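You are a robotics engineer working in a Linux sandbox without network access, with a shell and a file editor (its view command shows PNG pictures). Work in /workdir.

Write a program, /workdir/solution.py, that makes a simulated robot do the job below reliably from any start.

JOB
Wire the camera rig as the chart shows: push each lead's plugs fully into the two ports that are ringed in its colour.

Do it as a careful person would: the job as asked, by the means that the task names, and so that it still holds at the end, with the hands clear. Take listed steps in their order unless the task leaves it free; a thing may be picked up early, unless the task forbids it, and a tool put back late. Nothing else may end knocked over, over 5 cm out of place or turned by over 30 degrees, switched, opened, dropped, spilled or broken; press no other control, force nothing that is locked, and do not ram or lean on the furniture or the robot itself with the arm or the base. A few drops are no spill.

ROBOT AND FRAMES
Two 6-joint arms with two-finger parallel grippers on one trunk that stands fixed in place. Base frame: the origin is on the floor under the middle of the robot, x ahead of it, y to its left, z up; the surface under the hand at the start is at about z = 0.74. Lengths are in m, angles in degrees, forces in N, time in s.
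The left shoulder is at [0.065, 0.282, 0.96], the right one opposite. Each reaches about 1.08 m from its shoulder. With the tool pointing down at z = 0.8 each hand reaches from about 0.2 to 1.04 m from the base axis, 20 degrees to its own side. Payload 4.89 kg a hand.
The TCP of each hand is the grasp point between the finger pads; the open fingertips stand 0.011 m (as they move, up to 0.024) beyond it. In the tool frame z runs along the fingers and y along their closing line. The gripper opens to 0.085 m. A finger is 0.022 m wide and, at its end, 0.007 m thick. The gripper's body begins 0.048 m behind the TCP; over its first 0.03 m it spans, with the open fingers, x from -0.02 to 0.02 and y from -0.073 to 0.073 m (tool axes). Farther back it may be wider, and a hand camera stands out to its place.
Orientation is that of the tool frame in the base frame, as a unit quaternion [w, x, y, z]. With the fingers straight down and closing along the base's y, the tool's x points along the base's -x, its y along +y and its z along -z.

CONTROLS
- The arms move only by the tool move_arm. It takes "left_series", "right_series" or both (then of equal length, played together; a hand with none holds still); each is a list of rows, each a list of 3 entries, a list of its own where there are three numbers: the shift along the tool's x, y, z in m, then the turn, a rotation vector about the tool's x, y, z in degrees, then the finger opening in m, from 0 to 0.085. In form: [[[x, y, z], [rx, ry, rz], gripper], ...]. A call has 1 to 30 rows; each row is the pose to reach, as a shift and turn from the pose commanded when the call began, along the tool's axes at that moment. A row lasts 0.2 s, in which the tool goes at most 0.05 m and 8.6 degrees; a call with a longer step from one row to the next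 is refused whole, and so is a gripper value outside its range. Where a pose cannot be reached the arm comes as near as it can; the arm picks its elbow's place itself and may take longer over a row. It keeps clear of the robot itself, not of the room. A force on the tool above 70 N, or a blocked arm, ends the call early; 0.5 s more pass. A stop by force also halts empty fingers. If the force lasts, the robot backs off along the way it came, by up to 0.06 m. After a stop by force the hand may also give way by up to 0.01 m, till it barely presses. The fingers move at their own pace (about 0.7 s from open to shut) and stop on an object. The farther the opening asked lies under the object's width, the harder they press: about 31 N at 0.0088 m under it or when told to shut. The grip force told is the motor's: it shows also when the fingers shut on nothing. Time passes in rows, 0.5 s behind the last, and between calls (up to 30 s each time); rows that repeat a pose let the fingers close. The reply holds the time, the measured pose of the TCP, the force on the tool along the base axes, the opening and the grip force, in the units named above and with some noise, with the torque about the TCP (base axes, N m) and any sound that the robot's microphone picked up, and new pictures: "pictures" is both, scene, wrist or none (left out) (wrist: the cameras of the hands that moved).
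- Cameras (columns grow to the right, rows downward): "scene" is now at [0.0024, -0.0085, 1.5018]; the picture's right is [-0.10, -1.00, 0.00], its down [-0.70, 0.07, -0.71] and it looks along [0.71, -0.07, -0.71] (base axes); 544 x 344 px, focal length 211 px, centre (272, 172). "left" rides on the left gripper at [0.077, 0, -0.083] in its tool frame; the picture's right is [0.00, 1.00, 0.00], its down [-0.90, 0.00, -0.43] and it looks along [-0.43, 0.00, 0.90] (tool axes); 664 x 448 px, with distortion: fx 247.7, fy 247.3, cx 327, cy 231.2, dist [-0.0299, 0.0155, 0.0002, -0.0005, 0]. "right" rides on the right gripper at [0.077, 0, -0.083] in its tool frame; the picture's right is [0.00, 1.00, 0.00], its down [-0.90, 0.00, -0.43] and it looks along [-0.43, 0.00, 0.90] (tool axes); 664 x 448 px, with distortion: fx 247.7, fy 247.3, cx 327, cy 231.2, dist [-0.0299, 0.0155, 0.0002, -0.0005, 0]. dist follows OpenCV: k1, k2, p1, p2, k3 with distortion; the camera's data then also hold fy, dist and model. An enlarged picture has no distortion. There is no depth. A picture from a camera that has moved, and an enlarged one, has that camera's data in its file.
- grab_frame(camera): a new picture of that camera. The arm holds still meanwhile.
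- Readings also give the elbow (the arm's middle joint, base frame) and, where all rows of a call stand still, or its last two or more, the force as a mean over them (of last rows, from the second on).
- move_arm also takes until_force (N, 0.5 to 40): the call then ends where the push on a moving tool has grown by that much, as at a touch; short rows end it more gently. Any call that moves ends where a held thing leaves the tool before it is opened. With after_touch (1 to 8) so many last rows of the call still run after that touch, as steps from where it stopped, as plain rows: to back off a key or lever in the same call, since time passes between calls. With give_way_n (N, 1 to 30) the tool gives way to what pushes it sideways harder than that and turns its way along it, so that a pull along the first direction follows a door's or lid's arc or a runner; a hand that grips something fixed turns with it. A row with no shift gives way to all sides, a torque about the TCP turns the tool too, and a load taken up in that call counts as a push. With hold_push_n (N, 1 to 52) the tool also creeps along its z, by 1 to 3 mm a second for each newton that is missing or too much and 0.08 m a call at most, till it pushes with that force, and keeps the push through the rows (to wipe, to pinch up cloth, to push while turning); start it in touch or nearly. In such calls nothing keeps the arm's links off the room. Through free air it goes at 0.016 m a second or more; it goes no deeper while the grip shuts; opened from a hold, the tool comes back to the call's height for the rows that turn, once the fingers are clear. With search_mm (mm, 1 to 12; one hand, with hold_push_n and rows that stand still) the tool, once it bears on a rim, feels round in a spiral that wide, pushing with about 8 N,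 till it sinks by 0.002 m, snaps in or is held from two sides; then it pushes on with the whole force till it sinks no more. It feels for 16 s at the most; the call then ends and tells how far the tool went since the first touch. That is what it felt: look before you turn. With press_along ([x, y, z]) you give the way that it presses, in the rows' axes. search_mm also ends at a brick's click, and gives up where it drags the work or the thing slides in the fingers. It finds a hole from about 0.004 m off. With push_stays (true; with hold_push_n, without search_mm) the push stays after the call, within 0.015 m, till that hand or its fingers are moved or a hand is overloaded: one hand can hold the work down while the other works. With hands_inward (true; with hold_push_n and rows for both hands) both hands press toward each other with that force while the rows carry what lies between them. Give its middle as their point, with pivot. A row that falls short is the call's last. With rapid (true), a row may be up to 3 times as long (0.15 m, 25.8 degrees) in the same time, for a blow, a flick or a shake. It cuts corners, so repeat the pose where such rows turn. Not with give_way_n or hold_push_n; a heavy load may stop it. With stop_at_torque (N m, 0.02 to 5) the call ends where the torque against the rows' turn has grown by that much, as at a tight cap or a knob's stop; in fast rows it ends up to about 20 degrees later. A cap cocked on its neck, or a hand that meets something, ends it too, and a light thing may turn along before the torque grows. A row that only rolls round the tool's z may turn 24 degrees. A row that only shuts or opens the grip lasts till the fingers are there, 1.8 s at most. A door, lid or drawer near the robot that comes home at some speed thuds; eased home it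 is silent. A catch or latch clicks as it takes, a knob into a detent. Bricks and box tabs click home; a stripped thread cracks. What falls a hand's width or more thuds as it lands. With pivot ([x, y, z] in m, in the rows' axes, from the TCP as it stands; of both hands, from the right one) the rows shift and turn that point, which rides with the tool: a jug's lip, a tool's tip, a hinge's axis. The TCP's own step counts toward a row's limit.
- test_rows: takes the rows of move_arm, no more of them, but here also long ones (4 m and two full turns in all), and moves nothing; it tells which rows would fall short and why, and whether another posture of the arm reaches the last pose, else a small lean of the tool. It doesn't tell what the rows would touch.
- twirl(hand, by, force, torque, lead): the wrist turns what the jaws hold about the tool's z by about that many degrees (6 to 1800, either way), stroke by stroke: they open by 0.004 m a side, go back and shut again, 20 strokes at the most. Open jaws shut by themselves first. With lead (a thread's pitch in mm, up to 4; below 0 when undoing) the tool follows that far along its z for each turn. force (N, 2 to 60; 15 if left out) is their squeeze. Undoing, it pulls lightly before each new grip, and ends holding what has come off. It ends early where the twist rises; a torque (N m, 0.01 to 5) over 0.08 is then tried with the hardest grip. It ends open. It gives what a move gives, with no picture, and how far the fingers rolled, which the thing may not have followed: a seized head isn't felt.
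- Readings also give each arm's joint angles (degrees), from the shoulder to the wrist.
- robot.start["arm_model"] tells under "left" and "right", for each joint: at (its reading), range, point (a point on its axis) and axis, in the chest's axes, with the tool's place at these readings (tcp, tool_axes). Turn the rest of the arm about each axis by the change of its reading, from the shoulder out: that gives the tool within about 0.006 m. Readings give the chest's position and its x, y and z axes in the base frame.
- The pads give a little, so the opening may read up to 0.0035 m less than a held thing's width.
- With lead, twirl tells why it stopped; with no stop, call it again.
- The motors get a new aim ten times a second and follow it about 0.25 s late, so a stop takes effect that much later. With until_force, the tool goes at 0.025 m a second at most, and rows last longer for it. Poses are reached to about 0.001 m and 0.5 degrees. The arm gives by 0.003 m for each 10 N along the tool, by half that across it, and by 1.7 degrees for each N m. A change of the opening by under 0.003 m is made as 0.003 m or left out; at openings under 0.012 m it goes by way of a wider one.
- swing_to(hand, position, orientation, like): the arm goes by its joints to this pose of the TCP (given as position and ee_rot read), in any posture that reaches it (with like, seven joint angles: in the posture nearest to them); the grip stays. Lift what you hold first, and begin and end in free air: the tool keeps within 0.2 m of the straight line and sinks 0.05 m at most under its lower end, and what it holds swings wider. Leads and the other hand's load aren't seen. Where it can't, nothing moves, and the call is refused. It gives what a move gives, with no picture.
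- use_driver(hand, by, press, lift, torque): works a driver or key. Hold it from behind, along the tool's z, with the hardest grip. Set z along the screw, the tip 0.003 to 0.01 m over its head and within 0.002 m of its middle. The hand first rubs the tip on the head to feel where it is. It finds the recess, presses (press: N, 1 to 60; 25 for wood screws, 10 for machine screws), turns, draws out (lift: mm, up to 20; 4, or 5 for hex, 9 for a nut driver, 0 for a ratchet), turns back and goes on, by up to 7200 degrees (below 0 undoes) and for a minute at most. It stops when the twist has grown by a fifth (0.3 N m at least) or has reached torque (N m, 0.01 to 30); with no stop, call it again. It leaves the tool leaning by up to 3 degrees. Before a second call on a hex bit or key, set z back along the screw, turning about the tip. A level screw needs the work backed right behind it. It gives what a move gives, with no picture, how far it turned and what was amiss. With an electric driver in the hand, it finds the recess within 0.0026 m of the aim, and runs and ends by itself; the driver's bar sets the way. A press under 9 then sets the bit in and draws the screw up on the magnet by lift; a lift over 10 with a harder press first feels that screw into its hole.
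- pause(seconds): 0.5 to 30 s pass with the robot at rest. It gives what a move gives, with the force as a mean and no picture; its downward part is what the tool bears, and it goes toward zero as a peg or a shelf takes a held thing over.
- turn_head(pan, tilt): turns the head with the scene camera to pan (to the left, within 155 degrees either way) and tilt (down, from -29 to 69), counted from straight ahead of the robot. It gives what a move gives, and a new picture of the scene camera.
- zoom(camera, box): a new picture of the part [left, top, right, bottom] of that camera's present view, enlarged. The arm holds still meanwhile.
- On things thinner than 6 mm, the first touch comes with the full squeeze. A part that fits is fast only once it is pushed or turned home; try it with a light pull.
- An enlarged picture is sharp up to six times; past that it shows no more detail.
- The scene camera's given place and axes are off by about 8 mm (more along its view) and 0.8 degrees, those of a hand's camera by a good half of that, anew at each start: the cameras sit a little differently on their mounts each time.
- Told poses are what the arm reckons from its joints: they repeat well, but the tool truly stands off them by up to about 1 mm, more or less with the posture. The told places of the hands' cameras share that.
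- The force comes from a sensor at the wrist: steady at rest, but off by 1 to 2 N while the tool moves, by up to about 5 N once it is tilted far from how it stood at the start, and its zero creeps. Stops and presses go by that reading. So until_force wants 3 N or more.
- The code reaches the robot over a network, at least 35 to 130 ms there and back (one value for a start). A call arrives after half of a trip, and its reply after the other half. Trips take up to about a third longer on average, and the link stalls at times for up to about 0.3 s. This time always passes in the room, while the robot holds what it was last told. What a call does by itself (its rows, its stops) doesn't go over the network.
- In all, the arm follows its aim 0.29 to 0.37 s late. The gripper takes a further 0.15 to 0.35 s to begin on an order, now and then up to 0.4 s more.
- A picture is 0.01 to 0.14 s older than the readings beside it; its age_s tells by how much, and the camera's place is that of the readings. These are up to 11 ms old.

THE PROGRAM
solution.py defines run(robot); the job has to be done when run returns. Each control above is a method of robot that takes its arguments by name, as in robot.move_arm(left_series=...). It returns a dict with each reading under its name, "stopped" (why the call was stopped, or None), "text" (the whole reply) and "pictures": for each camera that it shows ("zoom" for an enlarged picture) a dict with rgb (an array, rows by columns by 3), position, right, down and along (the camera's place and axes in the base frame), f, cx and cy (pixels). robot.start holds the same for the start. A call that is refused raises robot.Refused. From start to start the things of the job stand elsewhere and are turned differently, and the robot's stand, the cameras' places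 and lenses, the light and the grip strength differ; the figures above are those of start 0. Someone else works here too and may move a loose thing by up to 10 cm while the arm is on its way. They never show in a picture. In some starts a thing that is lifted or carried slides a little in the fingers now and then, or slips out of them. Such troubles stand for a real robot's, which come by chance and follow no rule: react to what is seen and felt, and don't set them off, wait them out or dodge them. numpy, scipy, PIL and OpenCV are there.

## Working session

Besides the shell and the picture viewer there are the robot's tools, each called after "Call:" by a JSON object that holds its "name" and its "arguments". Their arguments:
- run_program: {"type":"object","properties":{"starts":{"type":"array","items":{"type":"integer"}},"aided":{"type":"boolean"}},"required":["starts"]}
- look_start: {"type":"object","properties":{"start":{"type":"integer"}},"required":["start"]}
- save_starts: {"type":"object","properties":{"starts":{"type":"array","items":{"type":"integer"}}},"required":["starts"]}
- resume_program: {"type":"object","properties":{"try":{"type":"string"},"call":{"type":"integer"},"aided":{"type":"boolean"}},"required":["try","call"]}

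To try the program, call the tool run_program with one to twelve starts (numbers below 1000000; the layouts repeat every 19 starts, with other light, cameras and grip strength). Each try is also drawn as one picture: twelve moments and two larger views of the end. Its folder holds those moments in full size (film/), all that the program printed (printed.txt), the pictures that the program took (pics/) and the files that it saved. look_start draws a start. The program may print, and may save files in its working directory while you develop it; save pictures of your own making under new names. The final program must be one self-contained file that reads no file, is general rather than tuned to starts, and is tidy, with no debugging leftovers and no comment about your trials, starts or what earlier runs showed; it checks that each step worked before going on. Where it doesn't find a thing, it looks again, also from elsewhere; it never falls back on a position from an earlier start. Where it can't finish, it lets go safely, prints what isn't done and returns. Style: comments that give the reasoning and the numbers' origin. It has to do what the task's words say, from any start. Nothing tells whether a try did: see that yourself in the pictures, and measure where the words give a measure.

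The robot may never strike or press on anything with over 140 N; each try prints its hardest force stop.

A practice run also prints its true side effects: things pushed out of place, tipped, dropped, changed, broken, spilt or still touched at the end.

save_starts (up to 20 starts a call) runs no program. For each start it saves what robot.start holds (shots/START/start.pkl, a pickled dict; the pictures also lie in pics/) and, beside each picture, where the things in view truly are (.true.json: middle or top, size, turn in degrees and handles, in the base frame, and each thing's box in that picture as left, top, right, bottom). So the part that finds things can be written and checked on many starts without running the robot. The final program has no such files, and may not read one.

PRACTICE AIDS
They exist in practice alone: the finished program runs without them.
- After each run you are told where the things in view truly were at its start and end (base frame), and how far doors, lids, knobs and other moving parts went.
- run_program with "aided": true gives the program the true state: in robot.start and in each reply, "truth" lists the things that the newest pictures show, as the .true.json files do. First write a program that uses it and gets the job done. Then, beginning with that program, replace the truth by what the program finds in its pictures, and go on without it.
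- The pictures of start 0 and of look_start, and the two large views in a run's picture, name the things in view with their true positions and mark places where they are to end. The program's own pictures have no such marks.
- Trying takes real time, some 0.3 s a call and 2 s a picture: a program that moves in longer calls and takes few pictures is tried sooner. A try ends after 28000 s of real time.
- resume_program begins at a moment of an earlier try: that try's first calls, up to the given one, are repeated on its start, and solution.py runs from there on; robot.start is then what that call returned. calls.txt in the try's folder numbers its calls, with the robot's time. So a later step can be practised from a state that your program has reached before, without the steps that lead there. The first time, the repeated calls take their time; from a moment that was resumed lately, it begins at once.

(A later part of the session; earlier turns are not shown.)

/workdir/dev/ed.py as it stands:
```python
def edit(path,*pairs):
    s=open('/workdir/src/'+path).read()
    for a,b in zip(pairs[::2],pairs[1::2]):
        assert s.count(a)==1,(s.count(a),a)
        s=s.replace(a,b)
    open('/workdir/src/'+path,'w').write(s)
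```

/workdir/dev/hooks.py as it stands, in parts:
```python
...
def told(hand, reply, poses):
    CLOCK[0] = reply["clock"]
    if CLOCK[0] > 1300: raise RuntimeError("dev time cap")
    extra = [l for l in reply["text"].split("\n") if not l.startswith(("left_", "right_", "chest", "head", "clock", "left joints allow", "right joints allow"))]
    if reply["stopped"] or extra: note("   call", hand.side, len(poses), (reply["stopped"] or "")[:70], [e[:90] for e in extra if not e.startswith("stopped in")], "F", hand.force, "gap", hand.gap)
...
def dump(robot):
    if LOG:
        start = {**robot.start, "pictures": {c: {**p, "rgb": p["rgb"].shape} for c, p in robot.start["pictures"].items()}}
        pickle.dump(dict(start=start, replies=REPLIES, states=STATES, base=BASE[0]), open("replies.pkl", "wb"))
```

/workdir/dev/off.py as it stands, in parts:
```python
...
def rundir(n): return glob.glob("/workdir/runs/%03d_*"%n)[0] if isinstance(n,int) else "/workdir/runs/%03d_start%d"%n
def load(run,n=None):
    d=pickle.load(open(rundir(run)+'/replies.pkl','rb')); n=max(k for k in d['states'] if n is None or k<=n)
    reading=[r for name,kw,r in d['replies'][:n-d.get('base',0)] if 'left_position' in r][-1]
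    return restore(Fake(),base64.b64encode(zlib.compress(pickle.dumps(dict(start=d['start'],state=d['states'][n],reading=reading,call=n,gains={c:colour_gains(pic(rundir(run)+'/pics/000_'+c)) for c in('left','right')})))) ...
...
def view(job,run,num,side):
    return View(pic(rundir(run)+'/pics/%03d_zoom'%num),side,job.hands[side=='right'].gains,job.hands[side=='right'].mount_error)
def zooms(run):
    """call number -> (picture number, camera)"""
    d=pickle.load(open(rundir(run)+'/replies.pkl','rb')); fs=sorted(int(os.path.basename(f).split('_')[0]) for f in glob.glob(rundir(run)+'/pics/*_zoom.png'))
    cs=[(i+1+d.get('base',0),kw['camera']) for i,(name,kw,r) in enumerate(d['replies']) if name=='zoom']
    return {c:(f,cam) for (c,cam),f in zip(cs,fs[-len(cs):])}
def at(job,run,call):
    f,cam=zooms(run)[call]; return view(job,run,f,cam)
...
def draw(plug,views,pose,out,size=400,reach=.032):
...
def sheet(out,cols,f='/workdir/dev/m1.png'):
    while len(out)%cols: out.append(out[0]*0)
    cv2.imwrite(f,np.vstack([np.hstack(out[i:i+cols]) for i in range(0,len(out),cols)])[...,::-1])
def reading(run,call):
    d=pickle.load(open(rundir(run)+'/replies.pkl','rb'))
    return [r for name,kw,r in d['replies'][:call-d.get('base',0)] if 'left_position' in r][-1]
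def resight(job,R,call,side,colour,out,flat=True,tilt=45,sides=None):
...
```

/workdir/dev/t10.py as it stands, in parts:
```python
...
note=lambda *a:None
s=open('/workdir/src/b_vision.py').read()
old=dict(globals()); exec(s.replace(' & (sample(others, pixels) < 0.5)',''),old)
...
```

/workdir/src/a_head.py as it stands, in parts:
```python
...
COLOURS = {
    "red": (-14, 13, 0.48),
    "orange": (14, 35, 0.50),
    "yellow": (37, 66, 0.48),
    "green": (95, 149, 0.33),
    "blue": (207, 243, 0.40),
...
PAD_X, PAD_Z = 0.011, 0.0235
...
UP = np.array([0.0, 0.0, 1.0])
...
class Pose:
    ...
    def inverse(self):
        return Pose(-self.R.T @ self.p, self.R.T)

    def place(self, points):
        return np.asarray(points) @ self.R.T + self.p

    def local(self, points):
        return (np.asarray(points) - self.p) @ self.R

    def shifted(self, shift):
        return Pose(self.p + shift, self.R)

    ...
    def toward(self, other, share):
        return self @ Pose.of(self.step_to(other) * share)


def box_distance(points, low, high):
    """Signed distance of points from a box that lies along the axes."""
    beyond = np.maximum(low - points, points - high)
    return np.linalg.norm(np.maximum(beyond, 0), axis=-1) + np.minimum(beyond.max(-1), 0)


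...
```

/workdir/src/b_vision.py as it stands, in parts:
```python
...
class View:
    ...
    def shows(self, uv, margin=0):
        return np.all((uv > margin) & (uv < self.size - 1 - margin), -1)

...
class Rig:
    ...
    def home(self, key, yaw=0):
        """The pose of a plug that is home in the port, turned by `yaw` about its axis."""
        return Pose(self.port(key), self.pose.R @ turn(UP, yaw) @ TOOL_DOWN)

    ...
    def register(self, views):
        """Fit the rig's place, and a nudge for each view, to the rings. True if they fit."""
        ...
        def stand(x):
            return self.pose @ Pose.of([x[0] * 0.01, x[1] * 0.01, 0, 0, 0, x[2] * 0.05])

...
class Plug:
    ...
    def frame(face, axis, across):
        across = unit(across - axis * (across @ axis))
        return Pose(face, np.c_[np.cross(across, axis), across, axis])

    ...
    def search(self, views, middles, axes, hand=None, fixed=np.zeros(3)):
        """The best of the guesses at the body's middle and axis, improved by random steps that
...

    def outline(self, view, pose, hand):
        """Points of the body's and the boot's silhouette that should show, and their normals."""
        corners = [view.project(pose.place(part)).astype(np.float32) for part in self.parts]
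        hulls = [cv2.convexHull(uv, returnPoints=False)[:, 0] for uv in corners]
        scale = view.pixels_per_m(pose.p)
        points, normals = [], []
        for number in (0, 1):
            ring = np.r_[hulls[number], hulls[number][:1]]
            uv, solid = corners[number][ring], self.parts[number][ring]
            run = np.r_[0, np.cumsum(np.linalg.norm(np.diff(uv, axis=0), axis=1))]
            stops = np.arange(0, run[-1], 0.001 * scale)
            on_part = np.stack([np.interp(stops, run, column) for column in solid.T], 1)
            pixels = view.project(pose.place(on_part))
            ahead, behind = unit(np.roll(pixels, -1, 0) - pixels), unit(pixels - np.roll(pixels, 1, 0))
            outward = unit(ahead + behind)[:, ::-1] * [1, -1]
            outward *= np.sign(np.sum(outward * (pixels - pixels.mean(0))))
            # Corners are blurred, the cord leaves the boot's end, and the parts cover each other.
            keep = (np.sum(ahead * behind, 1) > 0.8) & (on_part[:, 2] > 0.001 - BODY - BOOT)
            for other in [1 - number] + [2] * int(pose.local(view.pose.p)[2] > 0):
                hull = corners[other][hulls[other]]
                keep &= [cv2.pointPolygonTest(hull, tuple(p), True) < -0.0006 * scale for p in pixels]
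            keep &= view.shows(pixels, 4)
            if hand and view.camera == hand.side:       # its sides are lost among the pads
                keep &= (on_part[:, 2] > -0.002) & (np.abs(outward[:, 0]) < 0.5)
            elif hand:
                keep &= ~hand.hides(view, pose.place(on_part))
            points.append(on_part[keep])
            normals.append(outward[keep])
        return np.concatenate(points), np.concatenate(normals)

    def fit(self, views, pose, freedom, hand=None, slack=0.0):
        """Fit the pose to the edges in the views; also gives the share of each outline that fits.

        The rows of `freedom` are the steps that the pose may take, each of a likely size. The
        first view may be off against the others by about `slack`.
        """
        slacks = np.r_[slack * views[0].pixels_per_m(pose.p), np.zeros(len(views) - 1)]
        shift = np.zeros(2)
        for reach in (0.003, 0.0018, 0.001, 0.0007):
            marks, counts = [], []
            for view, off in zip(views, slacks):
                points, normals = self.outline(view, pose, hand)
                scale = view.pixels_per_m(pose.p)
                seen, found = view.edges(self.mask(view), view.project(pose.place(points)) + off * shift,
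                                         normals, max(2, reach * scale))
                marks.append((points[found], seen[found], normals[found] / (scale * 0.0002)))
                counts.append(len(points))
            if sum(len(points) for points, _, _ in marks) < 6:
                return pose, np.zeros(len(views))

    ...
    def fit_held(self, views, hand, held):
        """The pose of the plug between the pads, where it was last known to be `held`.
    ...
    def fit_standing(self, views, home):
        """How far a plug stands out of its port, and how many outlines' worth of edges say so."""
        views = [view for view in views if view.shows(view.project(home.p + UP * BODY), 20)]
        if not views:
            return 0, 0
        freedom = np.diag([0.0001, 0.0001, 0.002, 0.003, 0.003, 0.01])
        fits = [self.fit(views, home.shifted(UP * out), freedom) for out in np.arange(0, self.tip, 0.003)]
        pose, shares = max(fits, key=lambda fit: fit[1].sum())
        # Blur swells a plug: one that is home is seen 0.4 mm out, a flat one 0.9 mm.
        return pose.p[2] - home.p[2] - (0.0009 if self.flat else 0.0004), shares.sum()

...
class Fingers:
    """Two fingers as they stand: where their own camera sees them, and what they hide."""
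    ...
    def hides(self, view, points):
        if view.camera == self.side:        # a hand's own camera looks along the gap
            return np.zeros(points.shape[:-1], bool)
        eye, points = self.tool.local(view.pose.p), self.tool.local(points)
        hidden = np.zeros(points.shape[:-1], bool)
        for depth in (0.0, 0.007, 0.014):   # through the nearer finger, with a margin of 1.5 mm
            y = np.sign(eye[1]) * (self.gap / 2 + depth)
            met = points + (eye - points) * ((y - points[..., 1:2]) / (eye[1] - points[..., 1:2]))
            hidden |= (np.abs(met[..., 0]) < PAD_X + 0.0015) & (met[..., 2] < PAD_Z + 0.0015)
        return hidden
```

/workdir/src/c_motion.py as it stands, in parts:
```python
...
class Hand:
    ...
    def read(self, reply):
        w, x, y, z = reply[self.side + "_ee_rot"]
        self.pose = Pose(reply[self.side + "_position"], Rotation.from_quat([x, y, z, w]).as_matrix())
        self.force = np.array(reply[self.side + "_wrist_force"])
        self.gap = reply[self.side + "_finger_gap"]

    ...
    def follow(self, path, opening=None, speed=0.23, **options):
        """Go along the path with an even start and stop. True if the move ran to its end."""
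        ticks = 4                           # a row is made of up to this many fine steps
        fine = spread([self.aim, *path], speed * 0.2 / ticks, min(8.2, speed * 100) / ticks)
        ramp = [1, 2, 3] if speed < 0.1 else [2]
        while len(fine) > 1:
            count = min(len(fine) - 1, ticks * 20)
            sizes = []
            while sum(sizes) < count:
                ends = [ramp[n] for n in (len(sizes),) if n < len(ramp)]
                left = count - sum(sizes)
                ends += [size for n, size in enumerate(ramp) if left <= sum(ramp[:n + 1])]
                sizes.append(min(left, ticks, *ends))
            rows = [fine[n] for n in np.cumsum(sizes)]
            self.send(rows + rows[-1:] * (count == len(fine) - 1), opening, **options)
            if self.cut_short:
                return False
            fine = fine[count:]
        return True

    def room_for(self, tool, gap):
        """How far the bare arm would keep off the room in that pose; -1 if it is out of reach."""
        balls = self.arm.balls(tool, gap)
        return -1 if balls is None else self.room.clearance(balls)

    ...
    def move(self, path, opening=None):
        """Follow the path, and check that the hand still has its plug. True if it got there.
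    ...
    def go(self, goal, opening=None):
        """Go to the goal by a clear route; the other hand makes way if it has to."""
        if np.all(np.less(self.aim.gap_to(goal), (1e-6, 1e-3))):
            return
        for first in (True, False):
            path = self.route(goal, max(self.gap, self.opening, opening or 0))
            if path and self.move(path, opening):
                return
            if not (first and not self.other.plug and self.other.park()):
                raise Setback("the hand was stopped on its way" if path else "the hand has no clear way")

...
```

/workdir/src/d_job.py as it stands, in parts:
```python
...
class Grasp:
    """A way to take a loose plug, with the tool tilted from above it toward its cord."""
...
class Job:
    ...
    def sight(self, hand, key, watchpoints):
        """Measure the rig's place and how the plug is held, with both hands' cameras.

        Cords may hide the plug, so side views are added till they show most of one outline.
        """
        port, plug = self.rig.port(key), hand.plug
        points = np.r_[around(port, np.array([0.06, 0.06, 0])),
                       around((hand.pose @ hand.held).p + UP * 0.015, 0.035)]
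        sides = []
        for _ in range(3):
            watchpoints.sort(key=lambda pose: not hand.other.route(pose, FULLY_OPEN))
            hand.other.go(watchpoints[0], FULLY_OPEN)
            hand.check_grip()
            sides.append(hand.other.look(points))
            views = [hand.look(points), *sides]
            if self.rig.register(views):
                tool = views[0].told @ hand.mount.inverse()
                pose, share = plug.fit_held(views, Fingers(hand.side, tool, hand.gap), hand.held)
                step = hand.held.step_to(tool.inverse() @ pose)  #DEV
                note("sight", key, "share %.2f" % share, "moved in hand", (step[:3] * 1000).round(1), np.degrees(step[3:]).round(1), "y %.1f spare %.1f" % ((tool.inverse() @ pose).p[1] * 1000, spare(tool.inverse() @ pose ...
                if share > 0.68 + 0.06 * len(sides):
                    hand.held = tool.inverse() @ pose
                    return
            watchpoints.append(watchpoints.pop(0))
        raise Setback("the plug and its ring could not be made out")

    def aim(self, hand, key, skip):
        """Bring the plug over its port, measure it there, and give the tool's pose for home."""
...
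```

View /workdir/dev/m1.png

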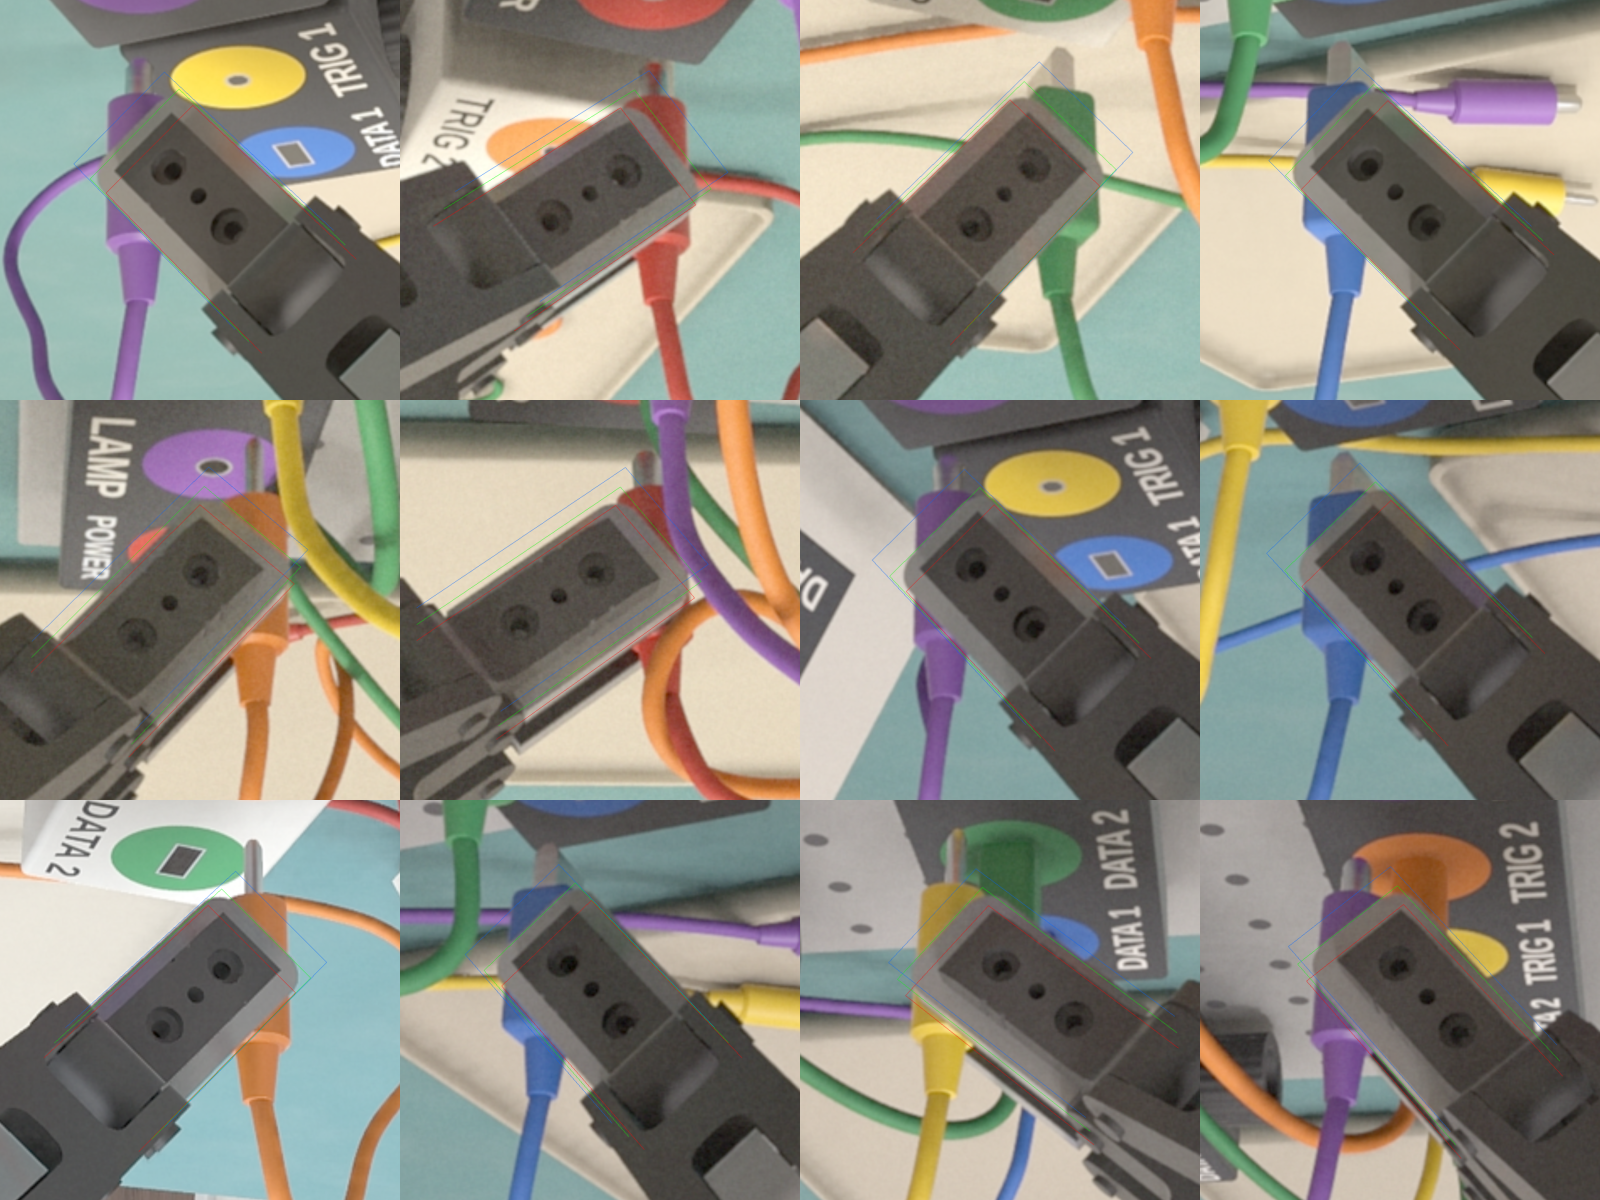

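```bash
cd /workdir && cat > /tmp/e1.py <<'E'
exec(open('/workdir/dev/ed.py').read())
edit('b_vision.py','''        for depth in (0.0, 0.007, 0.014):   # through the nearer finger, with a margin of 1.5 mm
            y = np.sign(eye[1]) * (self.gap / 2 + depth)
            met = points + (eye - points) * ((y - points[..., 1:2]) / (eye[1] - points[..., 1:2]))
            hidden |= (np.abs(met[..., 0]) < PAD_X + 0.0015) & (met[..., 2] < PAD_Z + 0.0015)
''','''        # Through both faces of the nearer finger: its corners are rounded by 3 mm, and 1.2 mm
        # more are left for the blur.
        core = np.array([PAD_X, PAD_Z]) - 0.003
        for depth in (0.0, 0.007):
            y = np.sign(eye[1]) * (self.gap / 2 + depth)
            met = points + (eye - points) * ((y - points[..., 1:2]) / (eye[1] - points[..., 1:2]))
            hidden |= box_distance(met[..., ::2], [-core[0], -1], core) < 0.0042
''')
edit('c_motion.py','''            fine = fine[count:]
        return True
''','''            fine = fine[count:]
        # The kept aim drifts off the commanded pose by about 1 mm a move. At rest in free air the
        # hand's pose tells where that is, to about as much, so the two are averaged.
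        if "until_force" not in options:
            self.aim = self.aim.toward(self.pose, 0.5)
        return True
''','''(1e-6, 1e-3)''','''(0.002, 1)''')
E
python3 /tmp/e1.py
cat > dev/hid.py <<'E'
exec(open('/workdir/dev/off.py').read())
import re, multiprocessing as mp
cv2.setNumThreads(1)
new=Fingers.hides
def old(self, view, points):
    if view.camera == self.side: return np.zeros(points.shape[:-1], bool)
    eye, points = self.tool.local(view.pose.p), self.tool.local(points)
    hidden = np.zeros(points.shape[:-1], bool)
    for depth in (0.0, 0.007, 0.014):
        y = np.sign(eye[1]) * (self.gap / 2 + depth)
        met = points + (eye - points) * ((y - points[..., 1:2]) / (eye[1] - points[..., 1:2]))
        hidden |= (np.abs(met[..., 0]) < PAD_X + 0.0015) & (met[..., 2] < PAD_Z + 0.0015)
    return hidden
def note(*a): pass
def one(start):
    R=(22,start); Z=zooms(R); res=[]; tilt=50; group=0; prev=-9
    L=open(rundir(R)+'/log.txt').read().split('\n')
    for l in L:
        m=re.search(r'ready grasp tilt (\d+) back ([\d.]+)',l)
        if m: tilt,back=int(m[1]),float(m[2])/1000
        if ' sight ' not in l: continue
        call=int(re.search(r'#(\d+)',l)[1]); colour=re.search(r"\('(\w+)",l)[1]
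        if call-prev>3: group=call
        prev=call
        job=load(R,call); side=Z[call][1]; h=job.hands[side=='right']; h.read(reading(R,call)); plug=job.plugs[colour]
        views=[at(job,R,call),at(job,R,call-1)]
        if not job.rig.register(views): continue
        tool=views[0].told@h.mount.inverse()
        held=Grasp(plug,plug.frame(np.zeros(3),np.array([-1.,0,0]),np.array([0,1.,0]) if abs(h.gap-plug.width)<0.002 else UP),tilt,back).held
        row=[start,call,group,colour]
        for f in (old,new):
            Fingers.hides=f
            pose,share=plug.fit_held(views,Fingers(side,tool,h.gap),held); hd=tool.inverse()@pose
            row+=[share,hd.place(UP*plug.tip)*1000,np.degrees(np.arctan2(hd.R[2,2],hd.R[0,2])),plug.last[2][1],hd.R[:,2]]
        res.append(row)
    return res
import types; m=types.ModuleType('replay'); m.one=one; sys.modules['replay']=m
with mp.get_context('fork').Pool(os.cpu_count()) as p: rows=sum(p.map(one,range(2000,2012)),[])
pickle.dump(rows,open('/tmp/hid.pkl','wb'))
E
nproc; time OMP_NUM_THREADS=1 python3 dev/hid.py; cat > /tmp/q6.py <<'E'
import pickle,numpy as np
rows=pickle.load(open('/tmp/hid.pkl','rb'))
def lat(r,k,ref): ax=ref[13]; return (r[k]-ref[10])@np.array([ax[2],0,-ax[0]])
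a=np.array([(r[4],r[9],lat(r,5,r),r[6]-r[11],r[7],r[12]) for r in rows])
print(len(a),'share old',np.percentile(a[:,0],[5,25,50,75]).round(2),'new',np.percentile(a[:,1],[5,25,50,75]).round(2),'counts',np.percentile(a[:,4],[5,50,95]),np.percentile(a[:,5],[5,50,95]))
print('ok old',(a[:,0]>.74).mean(),'new',(a[:,1]>.74).mean())
g=(a[:,0]>.74)&(a[:,1]>.74); print('lateral old-new',np.percentile(a[g,2],[0,5,50,95,100]).round(2),'angle',np.percentile(a[g,3],[0,5,50,95,100]).round(2))
for r in rows:
    grp=[q for q in rows if q[0]==r[0] and q[2]==r[2]]
    if len(grp)>1 or min(r[4],r[9])<.74:
        ref=max(grp,key=lambda q:q[9])
        print(r[0],r[1],r[3][:3],'old %.2f %5.2f %4.1f | new %.2f %5.2f %4.1f n %d'%(r[4],lat(r,5,ref),r[6],r[9],lat(r,10,ref),r[11],r[12]))
E
python3 /tmp/q6.py
```

```text
2
189 share old [0.47 0.76 0.88 0.95] new [0.68 0.89 0.93 0.98] counts [16.  25.  38.6] [32. 39. 54.]
ok old 0.7671957671957672 new 0.9206349206349206
lateral old-new [-0.31 -0.12  0.    0.2   0.56] angle [-0.74 -0.28 -0.    0.15  0.45]
2000 348 pur old 0.68 -0.03 47.7 | new 1.00  0.00 47.7 n 34
2001 353 pur old 0.72 -0.10 43.2 | new 0.94  0.00 43.1 n 35
2001 356 pur old 1.00 -0.07 43.4 | new 0.93 -0.06 43.4 n 44
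2001 382 red old 0.56  0.59 41.4 | new 0.86  0.30 41.8 n 36
2001 385 red old 0.86  0.02 42.2 | new 0.89  0.00 42.2 n 44
2002 124 red old 0.72  0.33 38.9 | new 0.94  0.12 39.2 n 36
2002 127 red old 0.97 -0.00 39.2 | new 0.96  0.00 39.2 n 47
2002 232 gre old 0.70 -0.15 48.4 | new 0.74 -0.26 48.5 n 57
2002 235 gre old 0.93  0.05 48.1 | new 0.92  0.00 48.2 n 61
2002 407 ora old 0.52  0.36 48.6 | new 0.85 -0.36 49.5 n 34
2002 410 ora old 0.87  0.51 48.4 | new 0.86  0.00 49.0 n 42
2002 465 red old 0.20  0.39 34.5 | new 0.59  0.00 35.1 n 34
2002 468 red old 0.23  1.21 33.8 | new 0.51  4.91 28.8 n 43
2002 471 red old 0.53  0.91 34.9 | new 0.44  0.91 34.9 n 54
2002 492 red old 0.08  0.21 48.8 | new 0.50  0.00 49.1 n 30
2002 495 red old 0.46  0.06 49.0 | new 0.46 -0.12 49.3 n 40
2002 498 red old 0.00 -2.72 48.5 | new 0.28 -0.10 49.3 n 18
2002 519 red old 0.16  0.81 46.8 | new 0.59  0.00 47.9 n 32
2002 522 red old 0.45  0.46 47.4 | new 0.51  2.36 44.8 n 39
2002 525 red old 0.00 -5.17 47.1 | new 0.32 -0.12 48.3 n 19
2002 546 red old 0.36  0.72 47.4 | new 0.70  0.00 48.3 n 33
2002 549 red old 0.59  0.31 48.3 | new 0.67  2.60 44.7 n 39
2003 43 pur old 0.64  0.07 48.3 | new 1.00  0.00 48.4 n 32
2003 46 pur old 1.00 -0.81 49.4 | new 0.98 -0.81 49.5 n 42
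2003 233 gre old 0.76 -1.63 43.1 | new 0.71  0.00 40.9 n 42
2003 301 yel old 0.72 -1.12 38.2 | new 1.00  0.00 36.9 n 31
2003 304 yel old 0.94 -0.65 37.8 | new 0.95 -0.41 37.4 n 40
2003 346 ora old 0.72  0.24 48.3 | new 1.00  0.00 48.6 n 33
2003 375 pur old 0.60 -0.70 39.0 | new 0.97  0.00 37.9 n 34
2003 378 pur old 0.91 -0.35 38.5 | new 0.93 -0.34 38.5 n 43
2003 420 red old 0.64  0.79 48.5 | new 0.97  0.22 49.3 n 32
2003 423 red old 0.97  0.02 49.4 | new 0.98  0.00 49.4 n 41
2004 181 gre old 0.86 -0.03 41.1 | new 0.91  0.00 41.1 n 54
2004 184 gre old 0.84  0.09 41.0 | new 0.89  0.08 41.0 n 54
2004 445 red old 0.60  0.55 48.6 | new 1.00  0.00 49.4 n 33
2004 448 red old 0.97  0.12 49.4 | new 0.95  0.08 49.5 n 43
2005 44 pur old 0.60 -0.11 50.3 | new 0.82 -0.04 50.2 n 34
2005 47 pur old 1.00 -0.08 50.3 | new 1.00  0.00 50.2 n 44
2005 103 blu old 0.68  0.02 48.1 | new 0.89  0.01 48.1 n 37
2005 106 blu old 1.00 -0.23 48.6 | new 1.00  0.00 48.3 n 43
2005 279 blu old 0.64  0.13 47.1 | new 1.00  0.00 47.4 n 36
2005 282 blu old 0.75 -0.06 47.5 | new 0.69 -0.13 47.6 n 45
2005 309 yel old 0.60 -0.47 39.0 | new 0.97  0.22 38.2 n 31
2005 312 yel old 1.00  0.04 38.4 | new 1.00  0.00 38.5 n 41
2005 384 pur old 0.48 -1.10 48.9 | new 0.93  0.11 47.3 n 29
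2005 387 pur old 1.00  0.08 47.9 | new 1.00  0.00 48.0 n 40
2006 231 gre old 0.78  0.02 48.6 | new 0.71  0.00 48.6 n 48
2006 376 pur old 0.76  0.26 40.8 | new 0.87  0.30 40.8 n 38
2006 379 pur old 0.95  0.02 41.1 | new 0.96  0.00 41.2 n 50
2006 406 red old 0.64  0.44 46.3 | new 1.00  0.00 46.9 n 33
2006 409 red old 0.81 -0.02 46.9 | new 0.75  0.29 46.4 n 41
2007 70 yel old 0.72  0.36 46.6 | new 0.89  0.32 46.6 n 36
2007 73 yel old 0.97 -0.03 47.0 | new 0.98  0.00 46.9 n 48
2007 234 gre old 0.68 -0.76 46.4 | new 0.80 -0.21 45.6 n 35
2007 237 gre old 0.91 -0.00 45.7 | new 0.93  0.00 45.7 n 44
2007 386 pur old 0.68  1.10 46.9 | new 0.83 -0.25 49.1 n 35
2007 389 pur old 0.94 -0.07 48.9 | new 0.95  0.00 48.7 n 42
2008 337 pur old 0.48 -0.02 45.4 | new 0.84  0.26 45.1 n 32
2008 340 pur old 0.91  0.01 45.7 | new 0.86  0.00 45.7 n 44
2008 366 red old 0.60  0.15 39.7 | new 0.78  0.00 40.0 n 37
2008 369 red old 0.75 -0.29 40.5 | new 0.77 -0.32 40.5 n 47
2009 70 yel old 0.64  0.12 49.1 | new 0.91  0.00 49.3 n 33
2009 73 yel old 0.88 -0.45 49.8 | new 0.90 -0.40 49.7 n 42
2009 153 ora old 0.72  0.37 37.4 | new 0.81  0.25 37.5 n 37
2009 156 ora old 0.92 -0.02 37.5 | new 0.94  0.00 37.5 n 47
2009 373 pur old 0.40  0.29 45.8 | new 0.90  0.34 45.9 n 32
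2009 376 pur old 0.97  0.01 46.9 | new 0.95  0.00 46.8 n 41
2010 43 pur old 0.52  0.49 47.9 | new 1.00  0.00 48.6 n 31
2010 46 pur old 0.97 -0.26 49.2 | new 0.93 -0.31 49.3 n 40
2010 72 yel old 0.48  0.35 43.7 | new 0.84  0.09 44.0 n 32
2010 75 yel old 1.00 -0.13 44.2 | new 0.98  0.00 44.0 n 44
2010 103 blu old 0.60  0.07 49.1 | new 0.97 -0.00 49.2 n 36
2010 106 blu old 0.97 -0.01 49.3 | new 0.98  0.00 49.3 n 43
2010 280 blu old 0.64 -0.03 48.2 | new 1.00  0.00 48.1 n 33
2010 283 blu old 1.00  0.14 48.1 | new 1.00  0.15 48.1 n 39
2010 352 ora old 0.56  0.12 49.7 | new 0.90  0.00 49.8 n 31
2010 355 ora old 0.94  0.30 49.4 | new 0.90  0.14 49.6 n 40
2010 384 pur old 0.60  0.13 46.9 | new 0.91  0.13 46.9 n 33
2010 387 pur old 0.97  0.05 47.0 | new 0.95  0.00 47.1 n 44
2011 379 red old 0.72  0.49 41.6 | new 1.00  0.00 42.3 n 36
2011 382 red old 0.91  0.07 42.2 | new 0.93  0.07 42.2 n 43
real	1m11.003s
user	1m55.164s
sys	0m1.976s
```

```bash
cd /workdir && cat > /tmp/q7.py <<'E'
exec(open('/workdir/dev/off.py').read())
def note(*a): pass
out=[]
job=load((22,2002),450); R=(22,2002)
for call,sides in ((465,[464]),(468,[464,467]),(471,[464,467,470]),(492,[491]),(495,[491,494]),(498,[491,494,497]),(519,[518]),(522,[518,521]),(525,[518,521,524]),(546,[545]),(549,[545,548])):
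    resight(job,R,call,'right','red',[],tilt=40 if call<480 else 50,sides=sides)
# the odd standing fit
job=load(R,560); Z=zooms(R); calls=sorted(Z)[-4:]; views=[at(job,R,c) for c in calls]
for v in views: job.rig.register([v])
key=('orange','device'); plug=job.plugs['orange']; home=job.rig.home(key)
freedom = np.diag([0.0001, 0.0001, 0.002, 0.003, 0.003, 0.01])
for o in np.arange(0,plug.tip,0.003):
    pose,sh=plug.fit(views,home.shifted(UP*o),freedom); print(o,(pose.p-home.p)*1000,sh,sh.sum())
    if o<0.004: draw(plug,views,pose,out)
sheet(out,4)
E
python3 /tmp/q7.py
```

```text
465 share 0.59 tip in tool [18.51 -0.6  37.68] angle 35.1 spare 4.3
468 share 0.86 tip in tool [18.72 -0.55 37.25] angle 34.9 spare 4.2
471 share 0.96 tip in tool [19.16 -0.55 36.74] angle 33.8 spare 4.2
492 share 0.50 tip in tool [12.8  -0.65 40.17] angle 49.1 spare 3.8
495 share 0.96 tip in tool [13.02 -0.55 39.99] angle 48.9 spare 3.8
498 share 1.19 tip in tool [12.97 -0.6  40.1 ] angle 48.7 spare 3.8
519 share 0.59 tip in tool [12.73 -0.6  40.3 ] angle 47.9 spare 3.6
522 share 1.03 tip in tool [13.01 -0.6  40.13] angle 47.7 spare 3.7
525 share 1.34 tip in tool [12.98 -0.6  40.13] angle 47.7 spare 3.6
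546 share 0.70 tip in tool [11.93 -0.5  39.92] angle 48.3 spare 2.9
549 share 1.23 tip in tool [12.26 -0.45 39.73] angle 48.3 spare 3.0
0.0 [ 0.1475  0.1951 -2.9876] [0.4096 0.1375 0.5432 0.3659] 1.4562020892966627
0.003 [ 0.1296  0.2687 -2.9793] [0.4337 0.175  0.5679 0.3902] 1.5668800767659619
0.006 [ 0.0074  0.3289 -1.7216] [0.369  0.284  0.4146 0.4146] 1.4822665290144963
0.009000000000000001 [0.1066 0.2542 0.9198] [0.4167 0.1481 0.4699 0.4756] 1.510304088984665
0.012 [0.0681 0.2383 7.07  ] [0.3059 0.1481 0.4458 0.284 ] 1.1837642509033957
```

View /workdir/dev/m1.png

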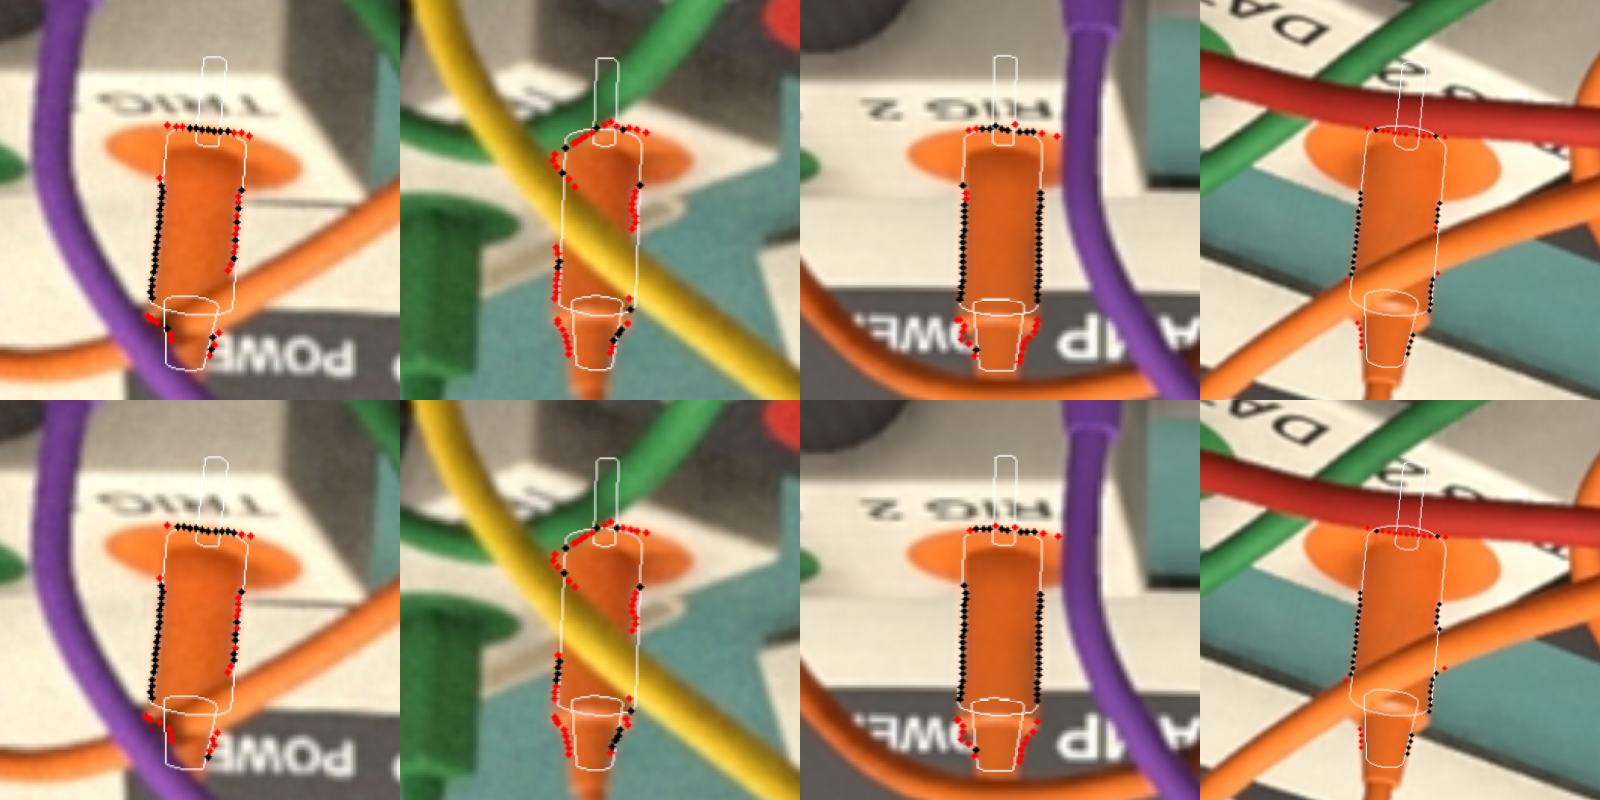

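```bash
cd /workdir && cat > /tmp/e1.py <<'E'
exec(open('/workdir/dev/ed.py').read())
edit('b_vision.py','def outline(self, view, pose, hand):','def outline(self, view, pose, hand, floor):',
'''            keep &= view.shows(pixels, 4)
''','''            keep &= view.shows(pixels, 4) & (pose.place(on_part)[:, 2] > floor)
''',
'def fit(self, views, pose, freedom, hand=None, slack=0.0):','def fit(self, views, pose, freedom, hand=None, slack=0.0, floor=0.0):',
'''        first view may be off against the others by about `slack`.
''','''        first view may be off against the others by about `slack`. Edges under the height `floor`
        are left out.
''',
'self.outline(view, pose, hand)','self.outline(view, pose, hand, floor)',
'''        fits = [self.fit(views, home.shifted(UP * out), freedom) for out in np.arange(0, self.tip, 0.003)]
''','''        # The body's lower end is left out: the ring's edge, of the same colour, would be taken for it.
        fits = [self.fit(views, home.shifted(UP * out), freedom, floor=home.p[2] + out + 0.003)
                for out in np.arange(0, self.tip, 0.003)]
''')
edit('d_job.py','share > 0.68 + 0.06 * len(sides)','share > 0.64 + 0.14 * len(sides)')
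E
python3 /tmp/e1.py
cat > dev/stand.py <<'E'
exec(open('/workdir/dev/off.py').read())
import re, multiprocessing as mp
cv2.setNumThreads(1)
def note(*a): pass
def one(R):
    Z=zooms(R); res=[]; cache={}
    for l in open(rundir(R)+'/log.txt'):
        m=re.search(r"#(\d+) standing \('(\w+)', '(\w+)'\) out (\S+) share (\S+) of (\d+)",l)
        if not m: continue
        call,n=int(m[1]),int(m[6]); key=(m[2],m[3])
        if call not in cache:
            job=load(R,call); views=[at(job,R,c) for c in [c for c in sorted(Z) if c<=call][-n:]]
            for v in views: job.rig.register([v])
            cache={call:(job,views)}
        job,views=cache[call]
        out,share=job.plugs[key[0]].fit_standing(views,job.rig.home(key))
        res.append((R[1],call,key,n,float(m[4]),float(m[5]),out*1000,share))
    return res
import types; m=types.ModuleType('replay'); m.one=one; sys.modules['replay']=m
with mp.get_context('fork').Pool(2) as p: rows=sum(p.map(one,[(22,s) for s in range(2000,2012)]+[(20,1018)]),[])
pickle.dump(rows,open('/tmp/stand.pkl','wb'))
for flat in (0,1):
  for row in ('hub','device'):
    a=np.array([r[4:] for r in rows if (r[2][0] in('blue','green'))==flat and r[2][1]==row and r[3]==4])
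    print(flat,row,len(a),'old',np.percentile(a[:,0],[0,5,50,95,100]).round(1),'new',np.percentile(a[:,2],[0,5,50,95,100]).round(1),'share',np.percentile(a[:,1],[0,50]).round(2),np.percentile(a[:,3],[0,50]).round(2))
for r in rows:
    if max(abs(r[4]),abs(r[6]))>0.7: print(r[:6],'%.1f %.2f'%r[6:])
E
time OMP_NUM_THREADS=1 python3 dev/stand.py
```

```text
multiprocessing.pool.RemoteTraceback: 
"""
Traceback (most recent call last):
  File "/workdir/dev/stand.py", line 12, in one
    job=load(R,call); views=[at(job,R,c) for c in [c for c in sorted(Z) if c<=call][-n:]]
  File "<string>", line 13, in load
IndexError: list index out of range
"""

The above exception was the direct cause of the following exception:

Traceback (most recent call last):
  File "/workdir/dev/stand.py", line 20, in <module>
    with mp.get_context('fork').Pool(2) as p: rows=sum(p.map(one,[(22,s) for s in range(2000,2012)]+[(20,1018)]),[])
                                                       ~~~~~^^^^^^^^^^^^^^^^^^^^^^^^^^^^^^^^^^^^^^^^^^^^^^^^^^^^
IndexError: list index out of range

real	0m50.366s
user	1m12.758s
sys	0m0.967s
```

```bash
cd /workdir && sed -i 's/+\[(20,1018)\]/+[(19,1018)]/' dev/stand.py && time OMP_NUM_THREADS=1 python3 dev/stand.py
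```

```text
0 hub 57 old [-0.5 -0.3  0.1  0.6  2.4] new [-0.4 -0.3  0.1  0.6  2. ] share [1.36 2.15] [2.14 3.39]
0 device 104 old [-3.4 -0.5  0.   0.4  1.5] new [-0.8 -0.5  0.   0.4  0.6] share [1.23 1.97] [1.71 2.83]
1 hub 28 old [-0.2 -0.2  0.2  1.   2.4] new [-0.2 -0.1  0.2  0.7  1.5] share [1.58 2.07] [2.36 3.09]
1 device 52 old [-0.6 -0.5 -0.1  0.5  1.1] new [-0.6 -0.5 -0.1  0.3  1.1] share [1.23 1.94] [1.71 2.75]
(2001, 404, ('green', 'device'), 4, 1.1, 1.78) 1.1 2.43
(2001, 404, ('red', 'device'), 4, -0.9, 2.1) -0.3 3.07
(2001, 414, ('green', 'device'), 8, 0.8, 2.7) 0.9 3.85
(2002, 568, ('orange', 'device'), 4, -3.4, 1.57) 0.2 2.13
(2004, 467, ('purple', 'hub'), 4, 1.0, 2.47) 1.0 3.76
(2004, 467, ('purple', 'device'), 4, 1.5, 1.61) -0.1 2.30
(2004, 477, ('purple', 'hub'), 8, 1.0, 3.65) 1.0 5.79
(2004, 487, ('purple', 'hub'), 4, 1.2, 2.48) 1.2 3.79
(2004, 497, ('purple', 'hub'), 8, 1.1, 3.66) 1.2 5.69
(2006, 428, ('green', 'hub'), 4, 0.8, 2.0) 0.8 2.92
(2009, 421, ('yellow', 'device'), 4, -1.0, 1.23) -0.8 1.71
(1018, 408, ('yellow', 'hub'), 4, 2.4, 2.21) 2.0 3.31
(1018, 408, ('green', 'hub'), 4, 2.4, 2.08) 1.5 3.05
(1018, 408, ('blue', 'device'), 4, 1.1, 1.99) 0.2 2.86
(1018, 408, ('blue', 'hub'), 4, 1.1, 2.04) 0.2 3.07
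real	0m45.733s
user	1m15.345s
sys	0m0.779s
```

```bash
cd /workdir && ls runs/022_start2001/film | head -30; cat > /tmp/q8.py <<'E'
exec(open('/workdir/dev/off.py').read())
import re
def note(*a): pass
S=[]
for s in range(2000,2012,2):
    R=(22,s); Z=zooms(R); call=int(re.search(r'#(\d+) standing',open(rundir(R)+'/log.txt').read())[1])
    job=load(R,call); views=[at(job,R,c) for c in [c for c in sorted(Z) if c<=call][-4:]]
    for v in views: job.rig.register([v])
    S+=[job.plugs[c].fit_standing(views,job.rig.home((c,'hub')))[1]/4 for c in COLOURS]
print('empty',np.percentile(S,[50,90,100]))
out=[]
for R,call,key in (((22,2001),404,('green','device')),((22,2006),428,('green','hub')),((22,2000),394,('green','device'))):
    Z=zooms(R); job=load(R,call); views=[at(job,R,c) for c in [c for c in sorted(Z) if c<=call][-4:]]
    for v in views: job.rig.register([v])
    plug=job.plugs['green']; home=job.rig.home(key)
    pose,sh=plug.fit(views,home,np.diag([0.0001, 0.0001, 0.002, 0.003, 0.003, 0.01]),floor=home.p[2]+0.003); print((pose.p-home.p)*1000)
    draw(plug,views,pose,out,reach=.028)
sheet(out,4)
E
python3 /tmp/q8.py; grep -B12 "DONE ('green', 'device')" runs/022_start2001/log.txt | cut -c1-130
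```

```text
00_0s.png
01_26s.png
02_63s.png
03_86s.png
04_110s.png
05_141s.png
06_197s.png
07_245s.png
08_306s.png
09_379s.png
10_522s.png
11_590s.png
empty [0.     0.0037 0.0187]
[-0.4044  0.4627  2.0491]
[-0.0759  0.2588  1.7761]
[0.5085 0.5446 0.4605]
 231.3 #167 ready grasp tilt 50 back 20.0 spare 5.1 depth 0.00
 236.4 #170    call right 5 stopped in row 5 (right hand): the force on the tool changed by as muc [] F [-0.3  0.5  1. ] gap 0.023
 236.4 #170 descent short -1.2 miss [-0.4  0.7 -1.2] z 4.5 [-0.3  0.5  1. ]
 240.2 #174 register [12] 12 rig mm/deg [-0.08  0.05  0.04] nudges [-0.   0.1 -0.1 -0.2  0.2  0.2]
 247.7 #178 register [2, 2] 4 rig mm/deg [ 0.03 -0.22 -0.04] nudges [ 0.8  0.1 -0.5 -0.   0.3  0.2  0.1  1.2  0.5 -0.7  0.1  0.1]
 247.7 #178 sight ('green', 'device') share 0.89 moved in hand [ 0.9 -0.2 -0.3] [-0.  1.  0.] y -0.2 spare 4.2
 250.9 #180   push left 10.8 off [-0.69  0.31] F [0. 0. 0.] turn 0.30 
 252.3 #181   push left 8.1 off [-0.29  0.52] F [-3.  -0.1  3.2] turn 0.29 
 253.6 #182   push left 7.1 off [-0.65  0.01] F [-1.5  0.8  7.5] turn 0.50 
 255.0 #183   push left 5.2 off [-0.63  0.05] F [-4.5 -1.1 12.1] turn 0.40 
 256.3 #184    call right 3  ['heard: snap'] F [ 1.3  0.3 12.6] gap 0.0158
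 256.3 #184   push left 0.2 off [-0.57 -0.11] F [-0.6  1.1 11.2] turn 0.25 snap
 260.8 #187 DONE ('green', 'device')
```

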